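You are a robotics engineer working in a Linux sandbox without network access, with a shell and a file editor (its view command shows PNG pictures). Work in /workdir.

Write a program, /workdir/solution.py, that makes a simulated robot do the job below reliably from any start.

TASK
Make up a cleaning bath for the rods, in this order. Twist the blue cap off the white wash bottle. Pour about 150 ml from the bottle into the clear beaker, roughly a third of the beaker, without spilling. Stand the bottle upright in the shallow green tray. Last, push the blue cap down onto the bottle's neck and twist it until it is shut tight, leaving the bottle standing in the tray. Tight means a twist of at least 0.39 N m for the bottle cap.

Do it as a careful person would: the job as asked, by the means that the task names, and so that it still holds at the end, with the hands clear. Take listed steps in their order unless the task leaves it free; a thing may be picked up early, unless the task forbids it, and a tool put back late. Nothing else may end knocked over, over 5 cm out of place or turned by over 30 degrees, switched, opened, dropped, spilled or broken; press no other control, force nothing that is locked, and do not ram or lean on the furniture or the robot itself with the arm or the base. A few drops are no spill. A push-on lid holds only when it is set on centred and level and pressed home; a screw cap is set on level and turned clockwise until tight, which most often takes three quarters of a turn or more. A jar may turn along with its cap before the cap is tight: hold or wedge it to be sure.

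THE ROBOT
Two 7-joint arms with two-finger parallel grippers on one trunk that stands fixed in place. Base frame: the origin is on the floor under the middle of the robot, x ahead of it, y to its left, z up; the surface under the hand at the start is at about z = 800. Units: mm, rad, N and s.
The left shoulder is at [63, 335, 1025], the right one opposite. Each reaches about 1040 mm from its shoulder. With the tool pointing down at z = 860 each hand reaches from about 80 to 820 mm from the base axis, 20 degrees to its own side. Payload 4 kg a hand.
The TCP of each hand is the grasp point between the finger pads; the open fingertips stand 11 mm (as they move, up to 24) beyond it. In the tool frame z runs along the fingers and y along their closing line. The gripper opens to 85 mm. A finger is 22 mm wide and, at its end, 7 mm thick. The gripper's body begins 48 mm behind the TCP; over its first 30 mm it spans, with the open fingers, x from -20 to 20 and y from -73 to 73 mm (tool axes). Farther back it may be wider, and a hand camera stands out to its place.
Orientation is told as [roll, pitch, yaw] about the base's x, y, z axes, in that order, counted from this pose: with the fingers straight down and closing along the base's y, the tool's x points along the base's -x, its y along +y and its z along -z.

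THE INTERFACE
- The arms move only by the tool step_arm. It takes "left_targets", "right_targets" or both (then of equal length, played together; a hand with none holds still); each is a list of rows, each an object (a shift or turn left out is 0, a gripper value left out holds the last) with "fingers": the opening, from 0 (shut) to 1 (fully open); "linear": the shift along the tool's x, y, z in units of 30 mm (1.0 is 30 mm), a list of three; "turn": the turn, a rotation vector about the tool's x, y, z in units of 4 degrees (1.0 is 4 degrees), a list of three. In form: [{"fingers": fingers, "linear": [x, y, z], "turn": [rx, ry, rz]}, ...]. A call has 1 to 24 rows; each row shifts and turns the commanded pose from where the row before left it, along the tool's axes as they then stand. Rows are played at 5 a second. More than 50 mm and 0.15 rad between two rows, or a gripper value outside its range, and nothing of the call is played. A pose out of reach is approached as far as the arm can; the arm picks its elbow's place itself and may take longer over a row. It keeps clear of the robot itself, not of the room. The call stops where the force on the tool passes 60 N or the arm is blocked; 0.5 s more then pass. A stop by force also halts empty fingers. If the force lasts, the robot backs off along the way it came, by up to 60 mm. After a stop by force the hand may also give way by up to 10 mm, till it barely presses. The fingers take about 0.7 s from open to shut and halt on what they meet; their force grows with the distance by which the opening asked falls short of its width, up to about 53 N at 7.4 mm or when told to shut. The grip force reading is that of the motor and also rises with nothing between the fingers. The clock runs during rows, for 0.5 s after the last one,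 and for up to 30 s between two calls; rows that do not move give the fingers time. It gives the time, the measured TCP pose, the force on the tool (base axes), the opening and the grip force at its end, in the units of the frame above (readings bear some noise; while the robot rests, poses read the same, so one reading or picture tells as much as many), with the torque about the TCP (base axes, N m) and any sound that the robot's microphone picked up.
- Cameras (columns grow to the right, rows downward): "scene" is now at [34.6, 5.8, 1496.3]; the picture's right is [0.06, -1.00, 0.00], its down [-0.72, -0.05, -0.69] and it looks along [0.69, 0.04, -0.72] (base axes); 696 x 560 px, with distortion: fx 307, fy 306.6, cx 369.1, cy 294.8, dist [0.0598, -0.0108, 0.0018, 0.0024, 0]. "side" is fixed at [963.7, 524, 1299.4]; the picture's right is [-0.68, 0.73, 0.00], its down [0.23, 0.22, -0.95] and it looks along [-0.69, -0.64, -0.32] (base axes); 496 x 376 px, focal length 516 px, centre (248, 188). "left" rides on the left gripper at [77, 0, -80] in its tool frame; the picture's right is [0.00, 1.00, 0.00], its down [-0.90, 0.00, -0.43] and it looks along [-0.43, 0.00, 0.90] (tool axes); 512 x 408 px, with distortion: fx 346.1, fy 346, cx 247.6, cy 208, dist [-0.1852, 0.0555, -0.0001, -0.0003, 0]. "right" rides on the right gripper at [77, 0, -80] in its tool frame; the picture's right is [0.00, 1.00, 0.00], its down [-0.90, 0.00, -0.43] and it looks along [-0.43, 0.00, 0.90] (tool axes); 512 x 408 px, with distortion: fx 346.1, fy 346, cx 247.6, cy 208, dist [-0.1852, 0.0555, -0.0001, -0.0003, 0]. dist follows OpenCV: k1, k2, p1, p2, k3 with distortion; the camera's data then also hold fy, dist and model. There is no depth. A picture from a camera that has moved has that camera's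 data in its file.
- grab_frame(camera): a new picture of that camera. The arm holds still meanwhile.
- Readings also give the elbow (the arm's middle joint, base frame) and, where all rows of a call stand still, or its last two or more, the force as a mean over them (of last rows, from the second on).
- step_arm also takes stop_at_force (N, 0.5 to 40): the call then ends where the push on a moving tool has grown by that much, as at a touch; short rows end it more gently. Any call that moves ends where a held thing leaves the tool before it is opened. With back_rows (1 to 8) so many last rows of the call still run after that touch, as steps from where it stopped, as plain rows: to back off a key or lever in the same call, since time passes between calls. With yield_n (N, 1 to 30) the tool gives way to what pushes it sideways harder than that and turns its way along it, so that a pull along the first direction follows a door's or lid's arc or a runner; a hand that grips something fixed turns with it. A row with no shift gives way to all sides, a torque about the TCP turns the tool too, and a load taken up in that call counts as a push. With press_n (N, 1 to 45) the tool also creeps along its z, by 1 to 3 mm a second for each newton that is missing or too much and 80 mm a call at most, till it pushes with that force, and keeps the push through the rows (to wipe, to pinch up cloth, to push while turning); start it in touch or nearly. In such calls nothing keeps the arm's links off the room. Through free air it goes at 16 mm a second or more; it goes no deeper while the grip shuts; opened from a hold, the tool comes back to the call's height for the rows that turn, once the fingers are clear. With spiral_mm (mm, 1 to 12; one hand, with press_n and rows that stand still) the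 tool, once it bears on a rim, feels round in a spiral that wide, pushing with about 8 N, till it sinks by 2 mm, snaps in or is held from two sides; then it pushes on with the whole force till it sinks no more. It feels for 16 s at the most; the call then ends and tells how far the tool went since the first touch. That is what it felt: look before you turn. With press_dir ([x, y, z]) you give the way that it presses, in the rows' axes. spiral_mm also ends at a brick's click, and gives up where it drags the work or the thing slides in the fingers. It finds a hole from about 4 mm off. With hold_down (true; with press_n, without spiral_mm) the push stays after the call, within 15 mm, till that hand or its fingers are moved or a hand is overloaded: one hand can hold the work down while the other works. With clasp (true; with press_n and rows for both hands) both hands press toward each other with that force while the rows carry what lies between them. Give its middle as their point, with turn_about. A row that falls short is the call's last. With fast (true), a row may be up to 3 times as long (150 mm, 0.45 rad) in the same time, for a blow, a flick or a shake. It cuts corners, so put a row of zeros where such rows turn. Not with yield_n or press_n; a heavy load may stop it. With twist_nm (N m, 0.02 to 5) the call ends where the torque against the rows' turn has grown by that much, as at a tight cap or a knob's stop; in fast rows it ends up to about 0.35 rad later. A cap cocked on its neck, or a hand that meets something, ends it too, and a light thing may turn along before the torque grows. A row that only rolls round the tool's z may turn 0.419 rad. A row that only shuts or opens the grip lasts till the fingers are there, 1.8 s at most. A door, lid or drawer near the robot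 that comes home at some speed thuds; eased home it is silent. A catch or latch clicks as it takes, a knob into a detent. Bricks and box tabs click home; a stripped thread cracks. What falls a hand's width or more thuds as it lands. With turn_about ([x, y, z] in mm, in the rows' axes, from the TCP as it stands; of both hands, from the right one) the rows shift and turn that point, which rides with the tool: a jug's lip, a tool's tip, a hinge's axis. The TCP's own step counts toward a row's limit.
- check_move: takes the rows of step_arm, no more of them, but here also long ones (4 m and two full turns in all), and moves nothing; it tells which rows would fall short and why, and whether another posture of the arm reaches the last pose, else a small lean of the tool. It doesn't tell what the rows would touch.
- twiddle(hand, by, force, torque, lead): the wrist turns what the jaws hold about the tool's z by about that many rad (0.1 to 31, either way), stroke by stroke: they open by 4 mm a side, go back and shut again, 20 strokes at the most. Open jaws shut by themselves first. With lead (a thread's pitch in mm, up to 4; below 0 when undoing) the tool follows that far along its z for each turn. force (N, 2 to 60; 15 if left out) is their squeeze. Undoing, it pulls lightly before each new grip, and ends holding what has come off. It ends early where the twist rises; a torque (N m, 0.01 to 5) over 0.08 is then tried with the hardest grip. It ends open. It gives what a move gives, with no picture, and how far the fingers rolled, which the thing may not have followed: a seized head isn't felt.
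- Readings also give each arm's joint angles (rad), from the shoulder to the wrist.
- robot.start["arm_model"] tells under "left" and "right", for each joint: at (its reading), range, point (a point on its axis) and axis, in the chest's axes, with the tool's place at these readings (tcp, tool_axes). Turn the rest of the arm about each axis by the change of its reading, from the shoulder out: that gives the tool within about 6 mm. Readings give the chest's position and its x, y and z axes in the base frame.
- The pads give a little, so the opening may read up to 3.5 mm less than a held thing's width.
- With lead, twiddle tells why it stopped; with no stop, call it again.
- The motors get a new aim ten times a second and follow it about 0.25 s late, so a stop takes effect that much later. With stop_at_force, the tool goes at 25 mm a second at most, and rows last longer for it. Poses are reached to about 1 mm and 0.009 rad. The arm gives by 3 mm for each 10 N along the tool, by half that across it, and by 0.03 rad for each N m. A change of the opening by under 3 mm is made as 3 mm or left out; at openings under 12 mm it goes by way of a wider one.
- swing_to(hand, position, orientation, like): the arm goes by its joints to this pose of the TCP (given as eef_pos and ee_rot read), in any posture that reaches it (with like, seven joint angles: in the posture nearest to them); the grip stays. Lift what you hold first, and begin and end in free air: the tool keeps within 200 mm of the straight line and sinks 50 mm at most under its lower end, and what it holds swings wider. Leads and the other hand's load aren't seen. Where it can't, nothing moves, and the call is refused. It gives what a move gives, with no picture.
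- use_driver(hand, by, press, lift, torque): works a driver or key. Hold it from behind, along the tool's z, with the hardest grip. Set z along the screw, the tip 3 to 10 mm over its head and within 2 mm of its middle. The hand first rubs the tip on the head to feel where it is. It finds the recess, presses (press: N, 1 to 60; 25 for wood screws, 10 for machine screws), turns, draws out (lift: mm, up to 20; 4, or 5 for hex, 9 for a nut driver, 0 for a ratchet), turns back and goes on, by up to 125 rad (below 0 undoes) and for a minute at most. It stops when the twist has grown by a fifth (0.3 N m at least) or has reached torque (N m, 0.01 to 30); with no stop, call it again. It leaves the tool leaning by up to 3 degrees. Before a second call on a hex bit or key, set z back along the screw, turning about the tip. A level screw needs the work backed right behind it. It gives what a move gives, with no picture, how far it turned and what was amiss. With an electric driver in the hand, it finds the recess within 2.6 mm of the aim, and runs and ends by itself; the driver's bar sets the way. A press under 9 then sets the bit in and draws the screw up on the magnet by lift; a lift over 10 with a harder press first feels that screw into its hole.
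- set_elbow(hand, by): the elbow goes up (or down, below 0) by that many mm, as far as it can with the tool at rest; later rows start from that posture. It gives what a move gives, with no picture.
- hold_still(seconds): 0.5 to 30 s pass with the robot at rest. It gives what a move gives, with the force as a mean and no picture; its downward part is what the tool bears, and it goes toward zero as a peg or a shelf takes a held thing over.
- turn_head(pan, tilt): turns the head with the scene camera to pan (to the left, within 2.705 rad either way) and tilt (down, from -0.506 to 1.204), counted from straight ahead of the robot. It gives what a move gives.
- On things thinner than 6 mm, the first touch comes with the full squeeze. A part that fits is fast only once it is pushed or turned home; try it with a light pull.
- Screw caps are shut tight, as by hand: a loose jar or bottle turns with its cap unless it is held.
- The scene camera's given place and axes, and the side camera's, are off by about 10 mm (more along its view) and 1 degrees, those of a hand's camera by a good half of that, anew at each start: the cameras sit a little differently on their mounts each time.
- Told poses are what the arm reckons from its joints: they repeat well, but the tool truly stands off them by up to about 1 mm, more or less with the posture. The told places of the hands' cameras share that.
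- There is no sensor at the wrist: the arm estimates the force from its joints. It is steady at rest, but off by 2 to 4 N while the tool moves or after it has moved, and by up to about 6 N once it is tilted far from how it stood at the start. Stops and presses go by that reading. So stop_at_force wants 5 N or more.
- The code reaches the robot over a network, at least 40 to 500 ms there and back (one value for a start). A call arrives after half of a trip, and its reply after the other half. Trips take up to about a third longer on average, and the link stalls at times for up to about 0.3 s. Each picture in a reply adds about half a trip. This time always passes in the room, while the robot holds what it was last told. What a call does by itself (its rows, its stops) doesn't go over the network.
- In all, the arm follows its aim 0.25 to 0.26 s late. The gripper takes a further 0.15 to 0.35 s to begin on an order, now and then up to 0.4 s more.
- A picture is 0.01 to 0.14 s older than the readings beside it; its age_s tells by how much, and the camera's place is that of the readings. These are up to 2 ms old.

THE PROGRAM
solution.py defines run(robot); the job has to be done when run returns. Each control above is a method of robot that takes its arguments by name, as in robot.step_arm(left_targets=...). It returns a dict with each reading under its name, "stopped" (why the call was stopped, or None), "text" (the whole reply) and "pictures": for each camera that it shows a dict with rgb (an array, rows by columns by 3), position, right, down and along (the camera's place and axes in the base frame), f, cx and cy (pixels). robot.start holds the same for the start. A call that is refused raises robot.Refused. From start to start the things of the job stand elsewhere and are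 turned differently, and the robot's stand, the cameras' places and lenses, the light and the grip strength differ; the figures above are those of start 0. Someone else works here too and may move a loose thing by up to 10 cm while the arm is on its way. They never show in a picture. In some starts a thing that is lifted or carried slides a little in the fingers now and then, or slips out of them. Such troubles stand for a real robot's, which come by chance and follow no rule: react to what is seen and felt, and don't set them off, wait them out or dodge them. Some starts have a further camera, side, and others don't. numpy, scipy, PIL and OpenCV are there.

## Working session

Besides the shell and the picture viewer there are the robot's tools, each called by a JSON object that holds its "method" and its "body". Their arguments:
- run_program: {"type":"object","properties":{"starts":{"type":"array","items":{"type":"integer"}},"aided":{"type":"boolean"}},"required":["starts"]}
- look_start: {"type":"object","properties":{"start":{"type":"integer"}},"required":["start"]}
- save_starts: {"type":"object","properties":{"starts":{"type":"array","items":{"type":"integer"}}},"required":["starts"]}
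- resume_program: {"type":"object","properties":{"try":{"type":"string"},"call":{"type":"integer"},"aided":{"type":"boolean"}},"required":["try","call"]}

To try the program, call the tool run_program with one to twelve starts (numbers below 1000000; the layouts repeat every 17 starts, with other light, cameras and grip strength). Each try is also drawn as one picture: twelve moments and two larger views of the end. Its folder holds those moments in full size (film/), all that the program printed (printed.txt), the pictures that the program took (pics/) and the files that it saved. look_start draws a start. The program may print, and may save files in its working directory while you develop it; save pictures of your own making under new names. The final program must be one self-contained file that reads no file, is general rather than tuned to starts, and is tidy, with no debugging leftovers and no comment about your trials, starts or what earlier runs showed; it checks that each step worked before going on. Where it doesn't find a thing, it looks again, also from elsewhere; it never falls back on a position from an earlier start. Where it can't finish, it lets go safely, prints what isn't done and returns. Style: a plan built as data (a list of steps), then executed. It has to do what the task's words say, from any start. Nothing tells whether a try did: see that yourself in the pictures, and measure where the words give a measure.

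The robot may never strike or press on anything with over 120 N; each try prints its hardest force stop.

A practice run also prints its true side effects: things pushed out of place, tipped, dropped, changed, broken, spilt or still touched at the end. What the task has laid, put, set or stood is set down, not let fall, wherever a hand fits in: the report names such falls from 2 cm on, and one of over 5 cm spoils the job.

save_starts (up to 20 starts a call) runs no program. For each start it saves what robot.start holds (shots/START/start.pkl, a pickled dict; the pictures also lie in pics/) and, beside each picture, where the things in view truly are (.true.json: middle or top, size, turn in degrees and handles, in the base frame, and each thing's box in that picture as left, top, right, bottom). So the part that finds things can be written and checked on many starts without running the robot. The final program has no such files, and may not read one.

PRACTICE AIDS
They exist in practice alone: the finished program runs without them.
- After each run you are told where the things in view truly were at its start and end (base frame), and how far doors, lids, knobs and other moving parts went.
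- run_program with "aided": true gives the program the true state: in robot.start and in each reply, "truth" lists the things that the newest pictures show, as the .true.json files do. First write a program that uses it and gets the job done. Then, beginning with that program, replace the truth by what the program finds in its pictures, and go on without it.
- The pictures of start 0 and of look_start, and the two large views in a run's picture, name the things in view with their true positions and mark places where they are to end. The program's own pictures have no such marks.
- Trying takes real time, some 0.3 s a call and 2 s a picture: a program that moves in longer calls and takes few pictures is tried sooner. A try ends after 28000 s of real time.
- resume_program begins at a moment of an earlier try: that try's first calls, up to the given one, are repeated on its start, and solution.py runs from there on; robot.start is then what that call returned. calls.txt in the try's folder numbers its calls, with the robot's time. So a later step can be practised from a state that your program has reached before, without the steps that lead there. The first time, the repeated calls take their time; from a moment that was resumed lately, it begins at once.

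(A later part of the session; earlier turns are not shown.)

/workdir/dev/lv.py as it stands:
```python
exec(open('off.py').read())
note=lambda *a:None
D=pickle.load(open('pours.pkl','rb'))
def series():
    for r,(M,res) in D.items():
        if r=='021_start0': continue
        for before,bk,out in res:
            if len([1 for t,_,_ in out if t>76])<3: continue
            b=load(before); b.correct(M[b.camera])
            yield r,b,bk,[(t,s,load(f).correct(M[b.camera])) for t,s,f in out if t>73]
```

{"method": "run_program", "body": {"starts": [170000,170018,170036,170054,170072,170090,170108,170126,170144,170162,170180,170198], "aided": false}}

```text
start 170000: the program ran to its end; ended at 400 s after 198 calls; force stops 0; side effects: none; picture: runs/031_start170000/film.png
truly, at the start (base frame, mm): tool wash bottle middle [663.0, 4.0, 894.0], turned 134.0 degrees; cleaning beaker middle [425.0, 145.0, 855.0], turned -22.0 degrees; green rod tray top [423.0, -112.0, 804.0], turned -90.0 degrees; bottle cap middle [663.0, 4.0, 983.0], turned 134.0 degrees; green rod tray middle [423.0, -112.0, 808.0], turned -90.0 degrees; carbide rod blank middle [335.0, -376.0, 894.0], turned 180.0 degrees; oil felt tin middle [316.0, 180.0, 808.0], turned 180.0 degrees; carbide rod blank middle [419.0, -376.0, 894.0], turned 180.0 degrees; felt oiling block middle [326.0, 300.0, 812.0], turned -165.0 degrees; carbide rod blank middle [335.0, -418.0, 894.0], turned -110.0 degrees
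truly, at the end (base frame, mm): tool wash bottle middle [422.0, -110.0, 903.0], turned -179.0 degrees; cleaning beaker middle [425.0, 145.0, 855.0], turned -22.0 degrees; green rod tray top [423.0, -113.0, 804.0], turned -90.0 degrees; bottle cap middle [422.0, -110.0, 992.0], turned -134.0 degrees; carbide rod blank middle [419.0, -376.0, 894.0], turned 180.0 degrees; green rod tray middle [423.0, -113.0, 808.0], turned -90.0 degrees; carbide rod blank middle [335.0, -376.0, 894.0], turned 180.0 degrees; carbide rod blank middle [335.0, -418.0, 894.0], turned -110.0 degrees; aluminium rod pallet middle [382.0, -418.0, 833.0], turned 180.0 degrees; oil felt tin middle [316.0, 180.0, 808.0], turned 180.0 degrees; carbide rod blank middle [335.0, -460.0, 894.0], turned -40.0 degrees; steel setting block middle [682.0, -232.0, 811.0], turned 180.0 degrees; ruby tipped master pin middle [275.0, -450.0, 852.0], turned 180.0 degrees; felt oiling block middle [326.0, 300.0, 812.0], turned -165.0 degrees; master pin stand middle [275.0, -450.0, 820.0], turned 180.0 degrees
truly, parts that move: station power selector turns from 0 (shut) to 60 (open) degrees: 60 at the start, 60 to 60 on the way, 60 at the end; demag button slides from 0 (shut) to 4 (open) mm: -0 at the start, -0 to -0 on the way, -0 at the end; demagnetiser lid turns from 0 (shut) to 105 (open) degrees: -0 at the start, -0 to -0 on the way, -0 at the end; ink pad lid turns from 0 (shut) to 180 (open) degrees: 180 at the start, 180 to 180 on the way, 180 at the end; reset button slides from 0 (shut) to 4 (open) mm: -0 at the start, -0 to -0 on the way, -0 at the end; stop button slides from 0 (shut) to 4 (open) mm: -0 at the start, -0 to -0 on the way, -0 at the end; blow button slides from 0 (shut) to 4 (open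) mm: -0 at the start, -0 to -0 on the way, -0 at the end; station emergency stop slides from 0 (shut) to 6 (open) mm: 0 at the start, 0 to 0 on the way, 0 at the end
Done, with about 160 ml in the beaker.

start 170018: the program ran to its end; ended at 412 s after 219 calls; force stops 0; side effects: none; picture: runs/031_start170018/film.png
truly, at the start (base frame, mm): tool wash bottle middle [681.0, -38.0, 894.0], turned 34.0 degrees; cleaning beaker middle [756.0, 189.0, 855.0], turned 93.0 degrees; green rod tray top [529.0, 67.0, 804.0], turned 44.0 degrees; oil felt tin middle [330.0, 258.0, 808.0], turned 180.0 degrees; bottle cap middle [681.0, -38.0, 983.0], turned 34.0 degrees; carbide rod blank middle [385.0, -376.0, 894.0], turned 180.0 degrees; green rod tray middle [529.0, 67.0, 808.0], turned 44.0 degrees; felt oiling block middle [340.0, 378.0, 812.0], turned -165.0 degrees; carbide rod blank middle [469.0, -377.0, 894.0], turned 180.0 degrees; bench brush middle [567.0, 397.0, 822.0], turned -160.0 degrees; carbide rod blank middle [385.0, -418.0, 894.0], turned -110.0 degrees; rubber stamp middle [350.0, 450.0, 839.0], turned -100.0 degrees; carbide rod blank middle [385.0, -460.0, 894.0], turned -40.0 degrees
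truly, at the end (base frame, mm): tool wash bottle middle [530.0, 66.0, 903.0], turned 45.0 degrees; cleaning beaker middle [756.0, 189.0, 855.0], turned 93.0 degrees; green rod tray top [529.0, 67.0, 804.0], turned 44.0 degrees; bottle cap middle [530.0, 66.0, 992.0], turned 166.0 degrees; green rod tray middle [529.0, 67.0, 808.0], turned 44.0 degrees; oil felt tin middle [330.0, 258.0, 808.0], turned 180.0 degrees; steel setting block middle [732.0, -232.0, 811.0], turned 180.0 degrees; carbide rod blank middle [469.0, -377.0, 894.0], turned 180.0 degrees; bench brush middle [567.0, 397.0, 822.0], turned -160.0 degrees; station power selector middle [888.0, 150.0, 895.0], turned to 60.0 degrees (shut 0.0, open 60.0)
truly, parts that move: station power selector turns from 0 (shut) to 60 (open) degrees: 60 at the start, 60 to 60 on the way, 60 at the end; demagnetiser lid turns from 0 (shut) to 105 (open) degrees: -0 at the start, -0 to -0 on the way, -0 at the end; ink pad lid turns from 0 (shut) to 180 (open) degrees: 180 at the start, 180 to 180 on the way, 180 at the end; reset button slides from 0 (shut) to 4 (open) mm: -0 at the start, -0 to -0 on the way, -0 at the end; demag button slides from 0 (shut) to 4 (open) mm: -0 at the start, -0 to -0 on the way, -0 at the end; stop button slides from 0 (shut) to 4 (open) mm: -0 at the start, -0 to -0 on the way, -0 at the end; blow button slides from 0 (shut) to 4 (open) mm: -0 at the start, -0 to -0 on the way, -0 at the end; station emergency stop slides from 0 (shut) to 6 (open) mm: 0 at the start, 0 to 0 on the way, 0 at the end
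Setback in 'twist the cap off the bottle': the bottle has slid in the fingers
Setback in 'pour 150 ml into the beaker': the bottle has slid in the fingers
Done, with about 156 ml in the beaker.

start 170036: the program ran to its end; ended at 360 s after 206 calls; force stops 0; side effects: none; picture: runs/031_start170036/film.png
truly, at the start (base frame, mm): tool wash bottle middle [641.0, -10.0, 894.0], turned -81.0 degrees; cleaning beaker middle [487.0, 89.0, 855.0], turned 111.0 degrees; green rod tray top [287.0, -102.0, 804.0], turned -79.0 degrees; bottle cap middle [641.0, -10.0, 983.0], turned -81.0 degrees; felt oiling block middle [290.0, 202.0, 812.0], turned -165.0 degrees; oil felt tin middle [280.0, 82.0, 808.0], turned 180.0 degrees; carbide rod blank middle [335.0, -376.0, 894.0], turned 180.0 degrees; carbide rod blank middle [419.0, -376.0, 894.0], turned 180.0 degrees; bench brush middle [517.0, 397.0, 822.0], turned -160.0 degrees; carbide rod blank middle [335.0, -418.0, 894.0], turned -110.0 degrees; green rod tray middle [287.0, -102.0, 808.0], turned -79.0 degrees; carbide rod blank middle [335.0, -460.0, 894.0], turned -40.0 degrees; aluminium rod pallet middle [382.0, -418.0, 833.0], turned 180.0 degrees
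truly, at the end (base frame, mm): tool wash bottle middle [287.0, -103.0, 903.0], turned -38.0 degrees; cleaning beaker middle [487.0, 89.0, 855.0], turned 111.0 degrees; green rod tray top [287.0, -102.0, 804.0], turned -79.0 degrees; bottle cap middle [287.0, -103.0, 992.0], turned -4.0 degrees; carbide rod blank middle [335.0, -376.0, 894.0], turned 180.0 degrees; green rod tray middle [287.0, -102.0, 808.0], turned -79.0 degrees; carbide rod blank middle [419.0, -376.0, 894.0], turned 180.0 degrees; carbide rod blank middle [335.0, -418.0, 894.0], turned -110.0 degrees; carbide rod blank middle [335.0, -460.0, 894.0], turned -40.0 degrees; aluminium rod pallet middle [382.0, -418.0, 833.0], turned 180.0 degrees; oil felt tin middle [280.0, 82.0, 808.0], turned 180.0 degrees; ruby tipped master pin middle [275.0, -450.0, 852.0], turned 180.0 degrees; master pin stand middle [275.0, -450.0, 820.0], turned 180.0 degrees
truly, parts that move: reset button slides from 0 (shut) to 4 (open) mm: -0 at the start, -0 to -0 on the way, -0 at the end; station power selector turns from 0 (shut) to 60 (open) degrees: 60 at the start, 60 to 60 on the way, 60 at the end; demag button slides from 0 (shut) to 4 (open) mm: -0 at the start, -0 to -0 on the way, -0 at the end; ink pad lid turns from 0 (shut) to 180 (open) degrees: 180 at the start, 180 to 180 on the way, 180 at the end; demagnetiser lid turns from 0 (shut) to 105 (open) degrees: -0 at the start, -0 to -0 on the way, -0 at the end; stop button slides from 0 (shut) to 4 (open) mm: -0 at the start, -0 to -0 on the way, -0 at the end; blow button slides from 0 (shut) to 4 (open) mm: -0 at the start, -0 to -0 on the way, -0 at the end; station emergency stop slides from 0 (shut) to 6 (open) mm: 0 at the start, 0 to 0 on the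 way, 0 at the end
Setback in 'twist the cap off the bottle': the bottle has slid in the fingers
Done, with about 158 ml in the beaker.

start 170054: the program ran to its end; ended at 532 s after 273 calls; force stops 0; side effects: none; picture: runs/031_start170054/film.png
truly, at the start (base frame, mm): tool wash bottle middle [788.0, -75.0, 894.0], turned -36.0 degrees; cleaning beaker middle [656.0, 110.0, 855.0], turned -143.0 degrees; green rod tray top [562.0, -111.0, 804.0], turned 112.0 degrees; oil felt tin middle [376.0, 180.0, 808.0], turned 180.0 degrees; felt oiling block middle [386.0, 300.0, 812.0], turned -165.0 degrees; carbide rod blank middle [385.0, -376.0, 894.0], turned 180.0 degrees; carbide rod blank middle [469.0, -377.0, 894.0], turned 180.0 degrees; carbide rod blank middle [385.0, -418.0, 894.0], turned -110.0 degrees; carbide rod blank middle [385.0, -460.0, 894.0], turned -40.0 degrees
truly, at the end (base frame, mm): tool wash bottle middle [565.0, -111.0, 903.0], turned -44.0 degrees; cleaning beaker middle [656.0, 110.0, 855.0], turned -143.0 degrees; green rod tray top [562.0, -111.0, 804.0], turned 112.0 degrees; bottle cap middle [565.0, -111.0, 992.0], turned 69.0 degrees; green rod tray middle [562.0, -111.0, 808.0], turned 112.0 degrees; carbide rod blank middle [385.0, -376.0, 894.0], turned 180.0 degrees; carbide rod blank middle [385.0, -418.0, 894.0], turned -110.0 degrees; carbide rod blank middle [469.0, -377.0, 894.0], turned 180.0 degrees; carbide rod blank middle [385.0, -460.0, 894.0], turned -40.0 degrees; steel setting block middle [732.0, -232.0, 811.0], turned 180.0 degrees; ruby tipped master pin middle [325.0, -450.0, 852.0], turned 180.0 degrees; oil felt tin middle [372.0, 181.0, 808.0], turned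 -177.0 degrees; aluminium rod pallet middle [432.0, -419.0, 833.0], turned 180.0 degrees; master pin stand middle [325.0, -450.0, 820.0], turned 180.0 degrees; station power selector middle [888.0, 150.0, 895.0], turned to 60.0 degrees (shut 0.0, open 60.0)
truly, parts that move: station power selector turns from 0 (shut) to 60 (open) degrees: 60 at the start, 60 to 60 on the way, 60 at the end; demagnetiser lid turns from 0 (shut) to 105 (open) degrees: -0 at the start, -0 to -0 on the way, -0 at the end; station emergency stop slides from 0 (shut) to 6 (open) mm: 0 at the start, 0 to 0 on the way, 0 at the end; reset button slides from 0 (shut) to 4 (open) mm: -0 at the start, -0 to -0 on the way, -0 at the end; demag button slides from 0 (shut) to 4 (open) mm: -0 at the start, -0 to -0 on the way, -0 at the end; ink pad lid turns from 0 (shut) to 180 (open) degrees: 180 at the start, 180 to 180 on the way, 180 at the end; blow button slides from 0 (shut) to 4 (open) mm: -0 at the start, -0 to -0 on the way, -0 at the end; stop button slides from 0 (shut) to 4 (open) mm: -0 at the start, -0 to -0 on the way, -0 at the end
Setback in 'pour 150 ml into the beaker': the bottle has slid in the fingers
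Setback in 'push the cap onto the neck': no clear way was found for the arm
Done, with about 153 ml in the beaker.

start 170072: the program ran to its end; ended at 361 s after 198 calls; force stops 0; side effects: none; picture: runs/031_start170072/film.png
truly, at the start (base frame, mm): tool wash bottle middle [648.0, -81.0, 894.0], turned 159.0 degrees; cleaning beaker middle [546.0, 144.0, 855.0], turned -66.0 degrees; green rod tray top [298.0, -152.0, 804.0], turned -157.0 degrees; bottle cap middle [648.0, -81.0, 983.0], turned 159.0 degrees; carbide rod blank middle [419.0, -376.0, 894.0], turned 180.0 degrees; carbide rod blank middle [335.0, -376.0, 894.0], turned 180.0 degrees; carbide rod blank middle [335.0, -418.0, 894.0], turned -110.0 degrees; felt oiling block middle [290.0, 145.0, 812.0], turned -165.0 degrees; oil felt tin middle [280.0, 25.0, 808.0], turned 180.0 degrees; green rod tray middle [298.0, -152.0, 808.0], turned -157.0 degrees; carbide rod blank middle [335.0, -460.0, 894.0], turned -40.0 degrees; aluminium rod pallet middle [382.0, -418.0, 833.0], turned 180.0 degrees; ruby tipped master pin middle [275.0, -450.0, 852.0], turned 180.0 degrees; bench brush middle [517.0, 397.0, 822.0], turned -160.0 degrees; master pin stand middle [275.0, -450.0, 820.0], turned 180.0 degrees; steel setting block middle [682.0, -232.0, 811.0], turned 180.0 degrees
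truly, at the end (base frame, mm): tool wash bottle middle [296.0, -154.0, 903.0], turned -146.0 degrees; cleaning beaker middle [546.0, 144.0, 855.0], turned -66.0 degrees; green rod tray top [298.0, -153.0, 804.0], turned -157.0 degrees; bottle cap middle [296.0, -154.0, 992.0], turned -110.0 degrees; carbide rod blank middle [335.0, -376.0, 894.0], turned 180.0 degrees; carbide rod blank middle [419.0, -376.0, 894.0], turned 180.0 degrees; carbide rod blank middle [335.0, -418.0, 894.0], turned -110.0 degrees; green rod tray middle [298.0, -153.0, 808.0], turned -157.0 degrees; carbide rod blank middle [335.0, -460.0, 894.0], turned -40.0 degrees; aluminium rod pallet middle [382.0, -418.0, 833.0], turned 180.0 degrees; ruby tipped master pin middle [275.0, -450.0, 852.0], turned 180.0 degrees; oil felt tin middle [280.0, 25.0, 808.0], turned 180.0 degrees; master pin stand middle [275.0, -450.0, 820.0], turned 180.0 degrees; felt oiling block middle [290.0, 145.0, 812.0], turned -165.0 degrees
truly, parts that move: station power selector turns from 0 (shut) to 60 (open) degrees: 60 at the start, 60 to 60 on the way, 60 at the end; demag button slides from 0 (shut) to 4 (open) mm: -0 at the start, -0 to -0 on the way, -0 at the end; reset button slides from 0 (shut) to 4 (open) mm: -0 at the start, -0 to -0 on the way, -0 at the end; ink pad lid turns from 0 (shut) to 180 (open) degrees: 180 at the start, 180 to 180 on the way, 180 at the end; demagnetiser lid turns from 0 (shut) to 105 (open) degrees: -0 at the start, -0 to -0 on the way, -0 at the end; stop button slides from 0 (shut) to 4 (open) mm: -0 at the start, -0 to -0 on the way, -0 at the end; station emergency stop slides from 0 (shut) to 6 (open) mm: 0 at the start, 0 to 0 on the way, 0 at the end; blow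 button slides from 0 (shut) to 4 (open) mm: -0 at the start, -0 to -0 on the way, -0 at the end
Done, with about 153 ml in the beaker.

start 170090: the program ran to its end; ended at 378 s after 202 calls; force stops 0; side effects: none; picture: runs/031_start170090/film.png
truly, at the start (base frame, mm): tool wash bottle middle [526.0, -188.0, 894.0], turned 95.0 degrees; cleaning beaker middle [585.0, 73.0, 855.0], turned 16.0 degrees; green rod tray top [392.0, -172.0, 804.0], turned -109.0 degrees; bottle cap middle [526.0, -188.0, 983.0], turned 95.0 degrees; carbide rod blank middle [335.0, -376.0, 894.0], turned 180.0 degrees; felt oiling block middle [290.0, 128.0, 812.0], turned -165.0 degrees; oil felt tin middle [280.0, 8.0, 808.0], turned 180.0 degrees; carbide rod blank middle [419.0, -376.0, 894.0], turned 180.0 degrees; carbide rod blank middle [335.0, -418.0, 894.0], turned -110.0 degrees; carbide rod blank middle [335.0, -460.0, 894.0], turned -40.0 degrees
truly, at the end (base frame, mm): tool wash bottle middle [391.0, -172.0, 903.0], turned 75.0 degrees; cleaning beaker middle [585.0, 73.0, 855.0], turned 16.0 degrees; green rod tray top [393.0, -172.0, 804.0], turned -109.0 degrees; bottle cap middle [391.0, -172.0, 992.0], turned -102.0 degrees; carbide rod blank middle [335.0, -376.0, 894.0], turned 180.0 degrees; carbide rod blank middle [335.0, -418.0, 894.0], turned -110.0 degrees; carbide rod blank middle [419.0, -376.0, 894.0], turned 180.0 degrees; carbide rod blank middle [335.0, -460.0, 894.0], turned -40.0 degrees; aluminium rod pallet middle [382.0, -418.0, 833.0], turned 180.0 degrees; green rod tray middle [393.0, -172.0, 808.0], turned -109.0 degrees; ruby tipped master pin middle [275.0, -450.0, 852.0], turned 180.0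 degrees; master pin stand middle [275.0, -450.0, 820.0], turned 180.0 degrees; oil felt tin middle [280.0, 8.0, 808.0], turned 180.0 degrees; felt oiling block middle [290.0, 128.0, 812.0], turned -165.0 degrees; steel setting block middle [682.0, -232.0, 811.0], turned 180.0 degrees
truly, parts that move: station power selector turns from 0 (shut) to 60 (open) degrees: 60 at the start, 60 to 60 on the way, 60 at the end; demag button slides from 0 (shut) to 4 (open) mm: -0 at the start, -0 to -0 on the way, -0 at the end; demagnetiser lid turns from 0 (shut) to 105 (open) degrees: -0 at the start, -0 to -0 on the way, -0 at the end; reset button slides from 0 (shut) to 4 (open) mm: -0 at the start, -0 to -0 on the way, -0 at the end; machine hatch door slides from 0 (shut) to 370 (open) mm: 0 at the start, 0 to 0 on the way, 0 at the end
Setback in 'pour 150 ml into the beaker': the bottle has slid in the fingers
Done, with about 161 ml in the beaker.

start 170108: the program ran to its end; ended at 356 s after 197 calls; force stops 0; side effects: none; picture: runs/031_start170108/film.png
truly, at the start (base frame, mm): tool wash bottle middle [527.0, -92.0, 894.0], turned 88.0 degrees; cleaning beaker middle [403.0, 30.0, 855.0], turned 76.0 degrees; green rod tray top [351.0, -143.0, 804.0], turned -37.0 degrees; bottle cap middle [527.0, -92.0, 983.0], turned 88.0 degrees; carbide rod blank middle [285.0, -376.0, 894.0], turned 180.0 degrees; carbide rod blank middle [369.0, -376.0, 894.0], turned 180.0 degrees; oil felt tin middle [230.0, 81.0, 808.0], turned 180.0 degrees; felt oiling block middle [240.0, 201.0, 812.0], turned -165.0 degrees; carbide rod blank middle [285.0, -418.0, 894.0], turned -110.0 degrees; green rod tray middle [351.0, -143.0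, 808.0], turned -37.0 degrees; station power selector middle [788.0, 150.0, 895.0], turned to 60.0 degrees (shut 0.0, open 60.0); carbide rod blank middle [285.0, -460.0, 894.0], turned -40.0 degrees; bench brush middle [467.0, 397.0, 822.0], turned -160.0 degrees; aluminium rod pallet middle [332.0, -418.0, 833.0], turned 180.0 degrees
truly, at the end (base frame, mm): tool wash bottle middle [350.0, -144.0, 903.0], turned 133.0 degrees; cleaning beaker middle [403.0, 30.0, 855.0], turned 76.0 degrees; green rod tray top [351.0, -143.0, 804.0], turned -37.0 degrees; bottle cap middle [350.0, -144.0, 992.0], turned 162.0 degrees; carbide rod blank middle [369.0, -376.0, 894.0], turned 180.0 degrees; carbide rod blank middle [285.0, -376.0, 894.0], turned 180.0 degrees; green rod tray middle [351.0, -143.0, 808.0], turned -37.0 degrees; carbide rod blank middle [285.0, -418.0, 894.0], turned -110.0 degrees; aluminium rod pallet middle [332.0, -418.0, 833.0], turned 180.0 degrees; carbide rod blank middle [285.0, -460.0, 894.0], turned -40.0 degrees; steel setting block middle [632.0, -232.0, 811.0], turned 180.0 degrees; ruby tipped master pin middle [225.0, -450.0, 852.0], turned 180.0 degrees; master pin stand middle [225.0, -450.0, 820.0], turned 180.0 degrees; oil felt tin middle [230.0, 81.0, 808.0], turned 180.0 degrees
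truly, parts that move: station power selector turns from 0 (shut) to 60 (open) degrees: 60 at the start, 60 to 60 on the way, 60 at the end; reset button slides from 0 (shut) to 4 (open) mm: -0 at the start, -0 to -0 on the way, -0 at the end; demag button slides from 0 (shut) to 4 (open) mm: -0 at the start, -0 to -0 on the way, -0 at the end; blow button slides from 0 (shut) to 4 (open) mm: -0 at the start, -0 to -0 on the way, -0 at the end; demagnetiser lid turns from 0 (shut) to 105 (open) degrees: -0 at the start, -0 to -0 on the way, -0 at the end; station emergency stop slides from 0 (shut) to 6 (open) mm: 0 at the start, 0 to 0 on the way, 0 at the end
Done, with about 154 ml in the beaker.

start 170126: the program ran to its end; ended at 403 s after 198 calls; force stops 0; side effects: none; picture: runs/031_start170126/film.png
truly, at the start (base frame, mm): tool wash bottle middle [559.0, -232.0, 894.0], turned 133.0 degrees; cleaning beaker middle [594.0, -85.0, 855.0], turned -115.0 degrees; green rod tray top [376.0, -158.0, 804.0], turned -175.0 degrees; bottle cap middle [559.0, -232.0, 983.0], turned 133.0 degrees; carbide rod blank middle [385.0, -426.0, 894.0], turned 180.0 degrees; carbide rod blank middle [385.0, -468.0, 894.0], turned -110.0 degrees; carbide rod blank middle [469.0, -427.0, 894.0], turned 180.0 degrees; carbide rod blank middle [385.0, -510.0, 894.0], turned -40.0 degrees; aluminium rod pallet middle [432.0, -469.0, 833.0], turned 180.0 degrees; ruby tipped master pin middle [325.0, -500.0, 852.0], turned 180.0 degrees; master pin stand middle [325.0, -500.0, 820.0], turned 180.0 degrees; felt oiling block middle [340.0, 98.0, 812.0], turned -165.0 degrees; oil felt tin middle [330.0, -22.0, 808.0], turned 180.0 degrees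; green rod tray middle [376.0, -158.0, 808.0], turned -175.0 degrees
truly, at the end (base frame, mm): tool wash bottle middle [376.0, -159.0, 903.0], turned 165.0 degrees; cleaning beaker middle [594.0, -85.0, 855.0], turned -115.0 degrees; green rod tray top [376.0, -158.0, 804.0], turned -175.0 degrees; bottle cap middle [376.0, -159.0, 992.0], turned 75.0 degrees; carbide rod blank middle [385.0, -426.0, 894.0], turned 180.0 degrees; carbide rod blank middle [469.0, -427.0, 894.0], turned 180.0 degrees; green rod tray middle [376.0, -158.0, 808.0], turned -175.0 degrees; carbide rod blank middle [385.0, -468.0, 894.0], turned -110.0 degrees; carbide rod blank middle [385.0, -510.0, 894.0], turned -40.0 degrees; aluminium rod pallet middle [432.0, -469.0, 833.0], turned 180.0 degrees; oil felt tin middle [330.0, -22.0, 808.0], turned 180.0 degrees; ruby tipped master pin middle [325.0, -500.0, 852.0], turned 180.0 degrees; master pin stand middle [325.0, -500.0, 820.0], turned 180.0 degrees; felt oiling block middle [340.0, 98.0, 812.0], turned -165.0 degrees; steel setting block middle [732.0, -282.0, 811.0], turned 180.0 degrees
truly, parts that move: station power selector turns from 0 (shut) to 60 (open) degrees: 60 at the start, 60 to 60 on the way, 60 at the end; ink pad lid turns from 0 (shut) to 180 (open) degrees: 180 at the start, 180 to 180 on the way, 180 at the end; demagnetiser lid turns from 0 (shut) to 105 (open) degrees: -0 at the start, -0 to -0 on the way, -0 at the end
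Done, with about 154 ml in the beaker.

start 170144: the program ran to its end; ended at 371 s after 184 calls; force stops 0; side effects: none; picture: runs/031_start170144/film.png
truly, at the start (base frame, mm): tool wash bottle middle [475.0, 4.0, 894.0], turned -8.0 degrees; cleaning beaker middle [644.0, 136.0, 855.0], turned -61.0 degrees; green rod tray top [468.0, 153.0, 804.0], turned 93.0 degrees; bottle cap middle [475.0, 4.0, 983.0], turned -8.0 degrees; carbide rod blank middle [335.0, -326.0, 894.0], turned 180.0 degrees; carbide rod blank middle [419.0, -326.0, 894.0], turned 180.0 degrees; oil felt tin middle [280.0, 299.0, 808.0], turned 180.0 degrees; green rod tray middle [468.0, 153.0, 808.0], turned 93.0 degrees; felt oiling block middle [290.0, 419.0, 812.0], turned -165.0 degrees; bench brush middle [517.0, 447.0, 822.0], turned -160.0 degrees; carbide rod blank middle [335.0, -368.0, 894.0], turned -110.0 degrees; rubber stamp middle [300.0, 500.0, 839.0], turned -100.0 degrees
truly, at the end (base frame, mm): tool wash bottle middle [469.0, 151.0, 903.0], turned 21.0 degrees; cleaning beaker middle [644.0, 136.0, 855.0], turned -61.0 degrees; green rod tray top [468.0, 153.0, 804.0], turned 93.0 degrees; bottle cap middle [469.0, 151.0, 992.0], turned -66.0 degrees; green rod tray middle [468.0, 153.0, 808.0], turned 93.0 degrees; station power selector middle [838.0, 200.0, 895.0], turned to 60.0 degrees (shut 0.0, open 60.0); bench brush middle [517.0, 447.0, 822.0], turned -160.0 degrees; oil felt tin middle [280.0, 299.0, 808.0], turned 180.0 degrees; steel setting block middle [682.0, -182.0, 811.0], turned 180.0 degrees; felt oiling block middle [290.0, 419.0, 812.0], turned -165.0 degrees
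truly, parts that move: station power selector turns from 0 (shut) to 60 (open) degrees: 60 at the start, 60 to 60 on the way, 60 at the end; demag button slides from 0 (shut) to 4 (open) mm: -0 at the start, -0 to -0 on the way, -0 at the end; reset button slides from 0 (shut) to 4 (open) mm: -0 at the start, -0 to -0 on the way, -0 at the end; stop button slides from 0 (shut) to 4 (open) mm: -0 at the start, -0 to -0 on the way, -0 at the end; blow button slides from 0 (shut) to 4 (open) mm: -0 at the start, -0 to -0 on the way, -0 at the end; demagnetiser lid turns from 0 (shut) to 105 (open) degrees: -0 at the start, -0 to -0 on the way, -0 at the end; ink pad lid turns from 0 (shut) to 180 (open) degrees: 180 at the start, 180 to 180 on the way, 180 at the end
Done, with about 155 ml in the beaker.

start 170162: the program ran to its end; ended at 349 s after 179 calls; force stops 0; side effects: none; picture: runs/031_start170162/film.png
truly, at the start (base frame, mm): tool wash bottle middle [546.0, 66.0, 894.0], turned -145.0 degrees; cleaning beaker middle [655.0, 184.0, 855.0], turned -105.0 degrees; green rod tray top [294.0, 73.0, 804.0], turned -147.0 degrees; bottle cap middle [546.0, 66.0, 983.0], turned -145.0 degrees; carbide rod blank middle [419.0, -376.0, 894.0], turned 180.0 degrees; felt oiling block middle [290.0, 359.0, 812.0], turned -165.0 degrees; oil felt tin middle [280.0, 239.0, 808.0], turned 180.0 degrees; carbide rod blank middle [335.0, -376.0, 894.0], turned 180.0 degrees; bench brush middle [517.0, 397.0, 822.0], turned -160.0 degrees; rubber stamp middle [300.0, 450.0, 839.0], turned -100.0 degrees; carbide rod blank middle [335.0, -418.0, 894.0], turned -110.0 degrees; green rod tray middle [294.0, 73.0, 808.0], turned -147.0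 degrees; steel setting block middle [682.0, -232.0, 811.0], turned 180.0 degrees; aluminium rod pallet middle [382.0, -418.0, 833.0], turned 180.0 degrees; carbide rod blank middle [335.0, -460.0, 894.0], turned -40.0 degrees
truly, at the end (base frame, mm): tool wash bottle middle [293.0, 72.0, 903.0], turned -114.0 degrees; cleaning beaker middle [655.0, 184.0, 855.0], turned -105.0 degrees; green rod tray top [294.0, 73.0, 804.0], turned -147.0 degrees; bottle cap middle [293.0, 72.0, 992.0], turned -68.0 degrees; green rod tray middle [294.0, 73.0, 808.0], turned -147.0 degrees; oil felt tin middle [280.0, 239.0, 808.0], turned 180.0 degrees; felt oiling block middle [290.0, 359.0, 812.0], turned -165.0 degrees; carbide rod blank middle [335.0, -376.0, 894.0], turned 180.0 degrees
truly, parts that move: station power selector turns from 0 (shut) to 60 (open) degrees: 60 at the start, 60 to 60 on the way, 60 at the end; demag button slides from 0 (shut) to 4 (open) mm: -0 at the start, -0 to -0 on the way, -0 at the end; ink pad lid turns from 0 (shut) to 180 (open) degrees: 180 at the start, 180 to 180 on the way, 180 at the end; reset button slides from 0 (shut) to 4 (open) mm: -0 at the start, -0 to -0 on the way, -0 at the end; demagnetiser lid turns from 0 (shut) to 105 (open) degrees: -0 at the start, -0 to -0 on the way, -0 at the end; stop button slides from 0 (shut) to 4 (open) mm: -0 at the start, -0 to -0 on the way, -0 at the end; blow button slides from 0 (shut) to 4 (open) mm: -0 at the start, -0 to -0 on the way, -0 at the end
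Done, with about 157 ml in the beaker.

start 170180: the program ran to its end; ended at 426 s after 193 calls; force stops 0; side effects: none; picture: runs/031_start170180/film.png
truly, at the start (base frame, mm): tool wash bottle middle [572.0, -85.0, 894.0], turned -139.0 degrees; cleaning beaker middle [309.0, 6.0, 855.0], turned 93.0 degrees; green rod tray top [369.0, -181.0, 804.0], turned 64.0 degrees; bottle cap middle [572.0, -85.0, 983.0], turned -139.0 degrees; carbide rod blank middle [335.0, -376.0, 894.0], turned 180.0 degrees; carbide rod blank middle [419.0, -376.0, 894.0], turned 180.0 degrees; carbide rod blank middle [335.0, -418.0, 894.0], turned -110.0 degrees; oil felt tin middle [280.0, 131.0, 808.0], turned 180.0 degrees; green rod tray middle [369.0, -181.0, 808.0], turned 64.0 degrees; carbide rod blank middle [335.0, -460.0, 894.0], turned -40.0 degrees; felt oiling block middle [290.0, 251.0, 812.0], turned -165.0 degrees; aluminium rod pallet middle [382.0, -418.0, 833.0], turned 180.0 degrees; ruby tipped master pin middle [275.0, -450.0, 852.0], turned 180.0 degrees
truly, at the end (base frame, mm): tool wash bottle middle [371.0, -181.0, 903.0], turned -164.0 degrees; cleaning beaker middle [309.0, 6.0, 855.0], turned 93.0 degrees; green rod tray top [369.0, -181.0, 804.0], turned 64.0 degrees; bottle cap middle [371.0, -181.0, 992.0], turned -179.0 degrees; green rod tray middle [369.0, -181.0, 808.0], turned 64.0 degrees; carbide rod blank middle [335.0, -376.0, 894.0], turned 180.0 degrees; carbide rod blank middle [419.0, -376.0, 894.0], turned 180.0 degrees; carbide rod blank middle [335.0, -418.0, 894.0], turned -110.0 degrees; carbide rod blank middle [335.0, -460.0, 894.0], turned -40.0 degrees; aluminium rod pallet middle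 [382.0, -418.0, 833.0], turned 180.0 degrees; ruby tipped master pin middle [275.0, -450.0, 852.0], turned 180.0 degrees; oil felt tin middle [280.0, 131.0, 808.0], turned 180.0 degrees; master pin stand middle [275.0, -450.0, 820.0], turned 180.0 degrees; steel setting block middle [682.0, -232.0, 811.0], turned 180.0 degrees
truly, parts that move: station power selector turns from 0 (shut) to 60 (open) degrees: 60 at the start, 60 to 60 on the way, 60 at the end; demag button slides from 0 (shut) to 4 (open) mm: -0 at the start, -0 to -0 on the way, -0 at the end; reset button slides from 0 (shut) to 4 (open) mm: -0 at the start, -0 to -0 on the way, -0 at the end; demagnetiser lid turns from 0 (shut) to 105 (open) degrees: -0 at the start, -0 to -0 on the way, -0 at the end; stop button slides from 0 (shut) to 4 (open) mm: -0 at the start, -0 to -0 on the way, -0 at the end
Setback in 'pour 150 ml into the beaker': the bottle has slid in the fingers
Done, with about 157 ml in the beaker.

start 170198: the program ran to its end; ended at 457 s after 201 calls; force stops 0; side effects: none; picture: runs/031_start170198/film.png
truly, at the start (base frame, mm): tool wash bottle middle [601.0, 1.0, 894.0], turned 66.0 degrees; cleaning beaker middle [738.0, 41.0, 855.0], turned -74.0 degrees; green rod tray top [559.0, -173.0, 804.0], turned -73.0 degrees; bottle cap middle [601.0, 1.0, 983.0], turned 66.0 degrees; carbide rod blank middle [385.0, -376.0, 894.0], turned -180.0 degrees; carbide rod blank middle [469.0, -376.0, 894.0], turned -180.0 degrees; carbide rod blank middle [385.0, -418.0, 894.0], turned -110.0 degrees; oil felt tin middle [516.0, 180.0, 808.0], turned -180.0 degrees; carbide rod blank middle [385.0, -460.0, 894.0], turned -40.0 degrees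; green rod tray middle [559.0, -173.0, 808.0], turned -73.0 degrees
truly, at the end (base frame, mm): tool wash bottle middle [559.0, -175.0, 903.0], turned 48.0 degrees; cleaning beaker middle [738.0, 41.0, 855.0], turned -74.0 degrees; green rod tray top [559.0, -173.0, 804.0], turned -73.0 degrees; bottle cap middle [559.0, -175.0, 992.0], turned -24.0 degrees; carbide rod blank middle [385.0, -376.0, 894.0], turned -180.0 degrees; carbide rod blank middle [469.0, -376.0, 894.0], turned -180.0 degrees; carbide rod blank middle [385.0, -418.0, 894.0], turned -110.0 degrees; green rod tray middle [559.0, -173.0, 808.0], turned -73.0 degrees; carbide rod blank middle [385.0, -460.0, 894.0], turned -40.0 degrees; aluminium rod pallet middle [432.0, -418.0, 833.0], turned -180.0 degrees; ruby tipped master pin middle [325.0, -450.0, 852.0], turned -180.0 degrees; steel setting block middle [732.0, -232.0, 811.0], turned -180.0 degrees; master pin stand middle [325.0, -450.0, 820.0], turned -180.0 degrees; oil felt tin middle [516.0, 180.0, 808.0], turned -180.0 degrees
truly, parts that move: station power selector turns from 0 (shut) to 60 (open) degrees: 60 at the start, 60 to 60 on the way, 60 at the end; reset button slides from 0 (shut) to 4 (open) mm: -0 at the start, -0 to -0 on the way, -0 at the end; demag button slides from 0 (shut) to 4 (open) mm: -0 at the start, -0 to -0 on the way, -0 at the end; demagnetiser lid turns from 0 (shut) to 105 (open) degrees: -0 at the start, -0 to -0 on the way, -0 at the end; stop button slides from 0 (shut) to 4 (open) mm: -0 at the start, -0 to -0 on the way, -0 at the end; blow button slides from 0 (shut) to 4 (open) mm: -0 at the start, -0 to -0 on the way, -0 at the end
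Done, with about 163 ml in the beaker.
```

View /workdir/runs/031_start170054/film.png

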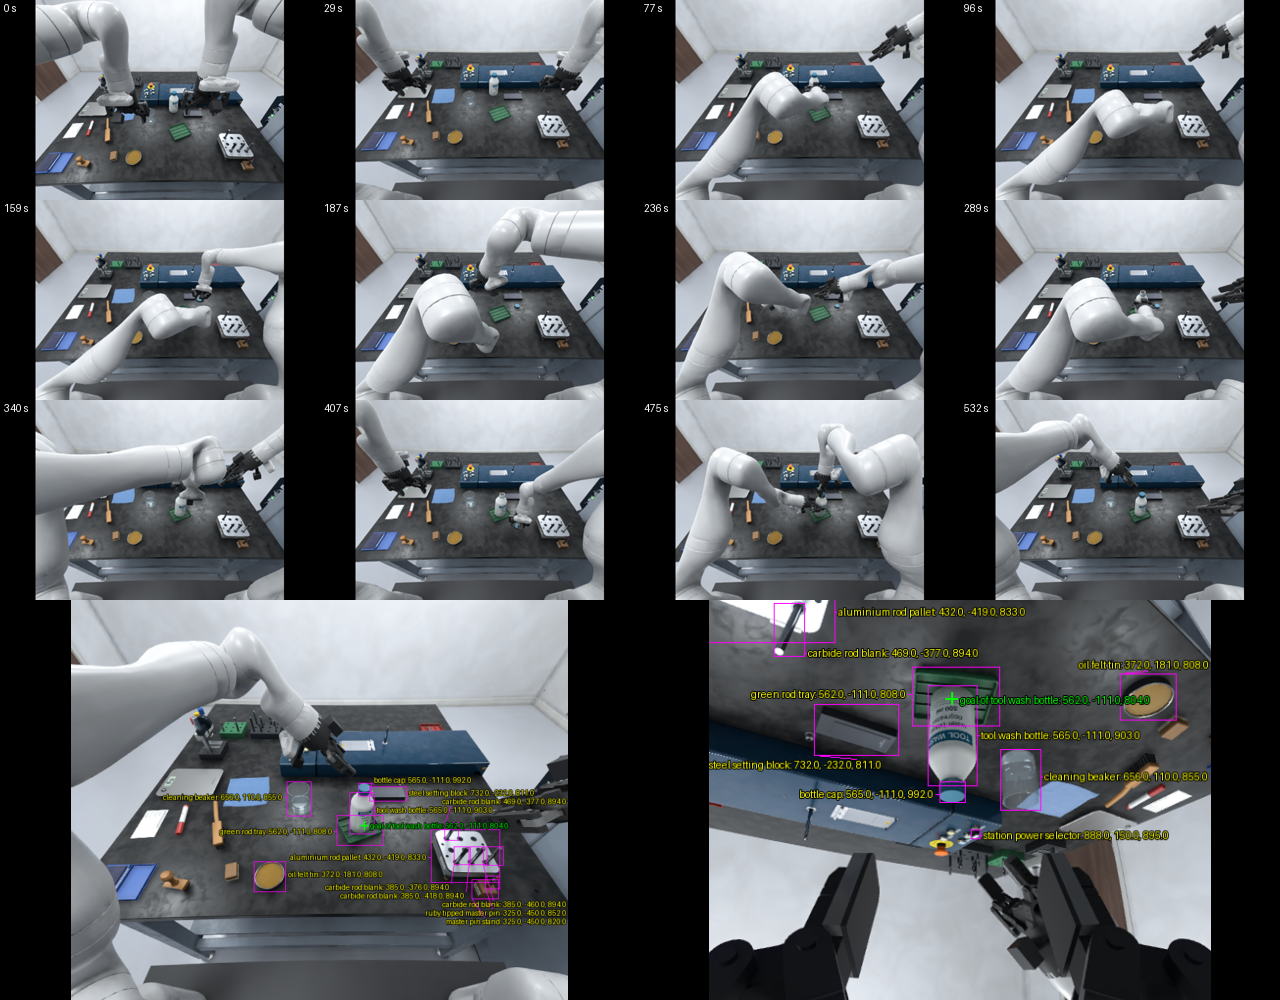

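```bash
cd /workdir; ls runs/031_start170054 runs/031_start170054/film; ls runs/031_start170054/pics | head -20; cat dev/t_ds.py; echo ------; cat dev/t_lv5.py; echo -----; cut -c1-150 runs/031_start170054/calls.txt | sed -n '150,275p'
```

```text
runs/031_start170054:
calls.txt
film
film.png
pics
printed.txt
solution.py

runs/031_start170054/film:
00_0s.png
01_29s.png
02_77s.png
03_96s.png
04_159s.png
05_187s.png
06_236s.png
07_289s.png
08_340s.png
09_407s.png
10_475s.png
11_532s.png
000_left.json
000_left.png
000_right.json
000_right.png
000_scene.json
000_scene.png
000_side.json
000_side.png
005_left.json
005_left.png
006_right.json
006_right.png
010_left.json
010_left.png
011_right.json
011_right.png
014_left.json
014_left.png
015_right.json
015_right.png
exec(open('off.py').read())
note=lambda *a:None
D={}
if os.path.exists('pours.pkl'): D=pickle.load(open('pours.pkl','rb'))
for r in sorted(os.listdir('../runs')):
    f=f'../runs/{r}/log.txt'
    if r in D or not os.path.exists(f): continue
    t=open(f).read()
    if 'NOTE beaker' not in t or 'NOTE pour ' not in t: continue
    try:
        files=[x for x in sorted(glob.glob(f'/workdir/runs/{r}/pics/*.png')) if '/000_' not in x]
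        M=pickle.load(open('mounts.pkl','rb'))
        if r not in M:
            M[r]=calibrate([load(x) for x in files[:9]]); pickle.dump(M,open('mounts.pkl','wb'))
        n=0; out=[]; before=None; res=[]
        for l in open(f):
            if ' PIC ' in l: n+=1
            if 'NOTE beaker' in l:
                before=files[n-1]; bk=np.array([float(x) for x in l[l.index('[')+1:l.index(']')].split()]); out=[]; res.append((before,bk,out))
            if 'NOTE pour ' in l and before: 
                w=l.split(); out.append((float(w[2]),None if w[3]=='None' else float(w[3]),files[n-1]))
        D[r]=(M[r],[x for x in res if x[2]])
        print(r,[[(t,s and round(s)) for t,s,_ in x[2] if t>76] for x in res],flush=True)
    except Exception as e: print(r,'ERR',e)
pickle.dump(D,open('pours.pkl','wb'))
------
exec(open('lv.py').read())
ims=[]
for r,b,bk,P in series():
    if not r.startswith(tuple(sys.argv[1:])): continue
    t,s,v=P[-1]
    c=b.project(bk+52*UP); k=300/np.linalg.norm(bk-b.origin)
    x0,y0=int(c[0]-60*k),int(c[1]-85*k); sc=2/k
    im=crop(v.rgb,x0,y0,x0+120*k,y0+170*k,sc).astype(float)
    lo,hi=np.percentile(im,[2,90]); im=np.clip((im-lo)/(hi-lo)*200+20,0,255).astype(np.uint8)
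    h=BEAKER_FLOOR+150000/math.pi/BORE_R**2
    mark(im,v.project(outline(v,ring(h,BORE_R,16),bk[None],UP,0)[1]),s=sc,off=(x0,y0))
    im=im[::-1,::-1].copy(); cv2.putText(im,f'{r[9:]} {s:.0f}',(2,18),0,0.6,(255,255,0),2); ims.append(im)
save('m',ims,8)
-----
150 268.9 s step_arm
151 270.7 s step_arm
152 272.8 s hold_still
153 272.8 s grab_frame
154 273.0 s grab_frame
155 276.3 s step_arm
156 276.3 s grab_frame
157 276.5 s grab_frame
158 277.7 s step_arm
159 277.8 s grab_frame
160 277.9 s grab_frame
161 281.4 s step_arm
162 281.4 s grab_frame
163 281.6 s grab_frame
164 285.1 s step_arm
165 285.1 s grab_frame
166 285.3 s grab_frame
167 288.4 s step_arm
168 288.5 s grab_frame
169 288.6 s grab_frame
170 291.6 s step_arm
171 293.1 s step_arm
172 293.2 s grab_frame
173 294.3 s step_arm
174 296.1 s step_arm
175 298.8 s step_arm
176 298.9 s grab_frame
177 299.0 s grab_frame
178 301.7 s step_arm
179 303.1 s step_arm
180 303.1 s grab_frame
181 303.3 s grab_frame
182 311.4 s step_arm
183 311.5 s grab_frame
184 313.2 s step_arm
185 314.8 s step_arm
186 316.6 s step_arm
187 322.3 s step_arm
188 329.0 s swing_to
189 330.7 s step_arm
190 335.7 s step_arm
191 337.6 s step_arm
192 339.6 s step_arm
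193 341.3 s step_arm
194 347.1 s swing_to
195 353.4 s swing_to
196 359.1 s step_arm
197 360.4 s step_arm
198 362.3 s step_arm
199 363.9 s step_arm
200 365.5 s step_arm
201 369.6 s step_arm
202 375.8 s swing_to
203 379.3 s step_arm
204 384.9 s step_arm
205 386.0 s step_arm
206 386.1 s grab_frame
207 386.2 s grab_frame
208 392.4 s step_arm
209 392.4 s grab_frame
210 394.2 s step_arm
211 395.8 s step_arm
212 397.5 s step_arm
213 402.1 s step_arm
214 403.4 s step_arm
215 405.4 s step_arm
216 407.1 s step_arm
217 408.7 s step_arm
218 411.1 s step_arm
219 419.9 s swing_to
220 425.9 s swing_to
221 431.2 s step_arm
222 431.3 s grab_frame
223 431.5 s grab_frame
224 434.5 s step_arm
225 435.4 s step_arm
226 435.5 s grab_frame
227 435.6 s grab_frame
228 437.3 s grab_frame
229 439.0 s step_arm
230 439.1 s grab_frame
231 440.8 s step_arm
232 442.6 s step_arm
233 443.8 s step_arm
234 446.3 s step_arm
235 446.4 s grab_frame
236 446.5 s grab_frame
237 452.6 s step_arm
238 452.6 s grab_frame
239 454.5 s step_arm
240 456.0 s step_arm
241 457.8 s step_arm
242 463.4 s step_arm
243 465.0 s step_arm
244 465.1 s grab_frame
245 466.4 s step_arm
246 468.5 s step_arm
247 470.0 s step_arm
248 475.2 s step_arm
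249 477.4 s step_arm
250 479.0 s step_arm
251 480.1 s step_arm
252 482.8 s step_arm
253 482.8 s grab_frame
254 484.1 s step_arm
255 484.8 s step_arm
256 484.9 s grab_frame
257 486.1 s step_arm
258 511.9 s twiddle
259 513.5 s step_arm
260 515.2 s step_arm
261 515.3 s grab_frame
262 517.3 s step_arm
263 522.5 s step_arm
264 524.4 s step_arm
265 526.6 s step_arm
266 528.7 s step_arm
267 528.8 s grab_frame
268 528.9 s grab_frame
269 531.5 s step_arm
270 531.6 s grab_frame
271 531.7 s grab_frame
```

```bash
cd /workdir/dev; cat off.py | head -40; echo ----; cat lv.py; echo ----; cat u.py | head -40; cat ../runs/031_start170054/pics/000_scene.json; ls ../runs/031_start170054/pics | grep scene.png
```

```text
# offline harness
import json, glob, os, sys, pickle, time, re
from PIL import Image
def parts(*names):
    for n in names: exec(compile(open('/workdir/dev/'+n).read(), n, 'exec'), globals())
parts(*sorted(os.path.basename(f) for f in glob.glob('/workdir/dev/p[0-9]_*.py')))
np.set_printoptions(precision=2, suppress=True, linewidth=200)
def load(f):
    d=json.load(open(f[:-4]+'.json')); d['rgb']=np.array(Image.open(f).convert('RGB'))
    v=View(f[:-4].split('_')[-1],d); v.file=f; return v
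def views(run, start=False):
    return [load(f) for f in sorted(glob.glob(f'/workdir/runs/{run}/pics/*.png')) if start or '/000_' not in f]
def truth(layout):
    T={}
    for f in glob.glob(f'/workdir/shots/{layout%17}/pics/*.true.json'):
        for t in json.load(open(f))['things']:
            if 'centre' in t: T[t['name']]=t
    return T
def logtruth(run):
    T={}
    for l in open(f'/workdir/runs/{run}/log.txt'):
        if ' PIC ' in l:
            for k,v in json.loads(l[l.index('{'):]).items(): T.setdefault(k,np.array(v[0]))
    return T
def crop(img,x0,y0,x1,y1,s):
    return cv2.resize(img[max(0,int(y0)):int(y1),max(0,int(x0)):int(x1)],None,fx=s,fy=s,interpolation=cv2.INTER_CUBIC)
def gray(a,lo=None,hi=None):
    a=np.nan_to_num(np.asarray(a,float)); lo=a.min() if lo is None else lo; hi=a.max() if hi is None else hi
    return np.clip((a-lo)/(hi-lo+1e-9)*255,0,255).astype(np.uint8)
def save(name,ims,cols=None):
    cols=cols or len(ims); h=max(i.shape[0] for i in ims); w=max(i.shape[1] for i in ims)
    W=np.zeros((h*math.ceil(len(ims)/cols),w*cols,3),np.uint8)
    for k,i in enumerate(ims):
        if i.ndim==2: i=np.dstack([i]*3)
        W[(k//cols)*h:(k//cols)*h+i.shape[0],(k%cols)*w:(k%cols)*w+i.shape[1]]=i
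    Image.fromarray(W).save('/workdir/pics/'+name+'.png')
def mark(img,px,col=(255,0,0),s=1,off=(0,0)):
    for p in np.reshape(px,(-1,2)):
        if np.all(np.abs(p)<5000): cv2.circle(img,(int(round((p[0]-off[0]+.5)*s-.5)),int(round((p[1]-off[1]+.5)*s-.5))),1 if s>1.5 else 0,col,-1)
    return img
----
exec(open('off.py').read())
note=lambda *a:None
D=pickle.load(open('pours.pkl','rb'))
def series():
    for r,(M,res) in D.items():
        if r=='021_start0': continue
        for before,bk,out in res:
            if len([1 for t,_,_ in out if t>76])<3: continue
            b=load(before); b.correct(M[b.camera])
            yield r,b,bk,[(t,s,load(f).correct(M[b.camera])) for t,s,f in out if t>73]
----
import json, glob, os, sys, pickle
from kin import *
exec(open('/workdir/dev/cam.py').read())
from PIL import Image
np.set_printoptions(precision=2, suppress=True, linewidth=200)
def load(f):
    d=json.load(open(f[:-4]+'.json')); d['rgb']=np.array(Image.open(f).convert('RGB')); return View(d)
def tri(vs, px):
    A=np.zeros((3,3)); b=np.zeros(3)
    for v,p in zip(vs,px):
        d=unit(v.rays([p])[0]); M=np.eye(3)-np.outer(d,d); A+=M; b+=M@v.origin
    return np.linalg.solve(A,b)
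def crop(img,x0,y0,x1,y1,s):
    return cv2.resize(img[y0:y1,x0:x1],None,fx=s,fy=s,interpolation=cv2.INTER_CUBIC)
def save(name,ims,cols=None):
    cols=cols or len(ims); h=max(i.shape[0] for i in ims); w=max(i.shape[1] for i in ims)
    W=np.zeros((h*math.ceil(len(ims)/cols),w*cols,3),np.uint8)
    for k,i in enumerate(ims):
        if i.ndim==2: i=np.dstack([i]*3)
        W[(k//cols)*h:(k//cols)*h+i.shape[0],(k%cols)*w:(k%cols)*w+i.shape[1]]=i
    Image.fromarray(W).save('/workdir/pics/'+name+'.png')
{"position": [39.5, -0.1, 1504.4], "right": [-0.0015, -1.0, 0.0], "down": [-0.6586, 0.001, -0.7525], "along": [0.7524, -0.0011, -0.6586], "f": 326.7, "cx": 369.1, "cy": 294.8, "fy": 326.3, "dist": [0.0598, -0.0108, 0.0018, 0.0024, 0], "model": "radial", "age_s": 0.024}000_scene.png
022_scene.png
029_scene.png
034_scene.png
080_scene.png
096_scene.png
113_scene.png
179_scene.png
191_scene.png
199_scene.png
203_scene.png
235_scene.png
253_scene.png
257_scene.png
266_scene.png
300_scene.png
303_scene.png
```

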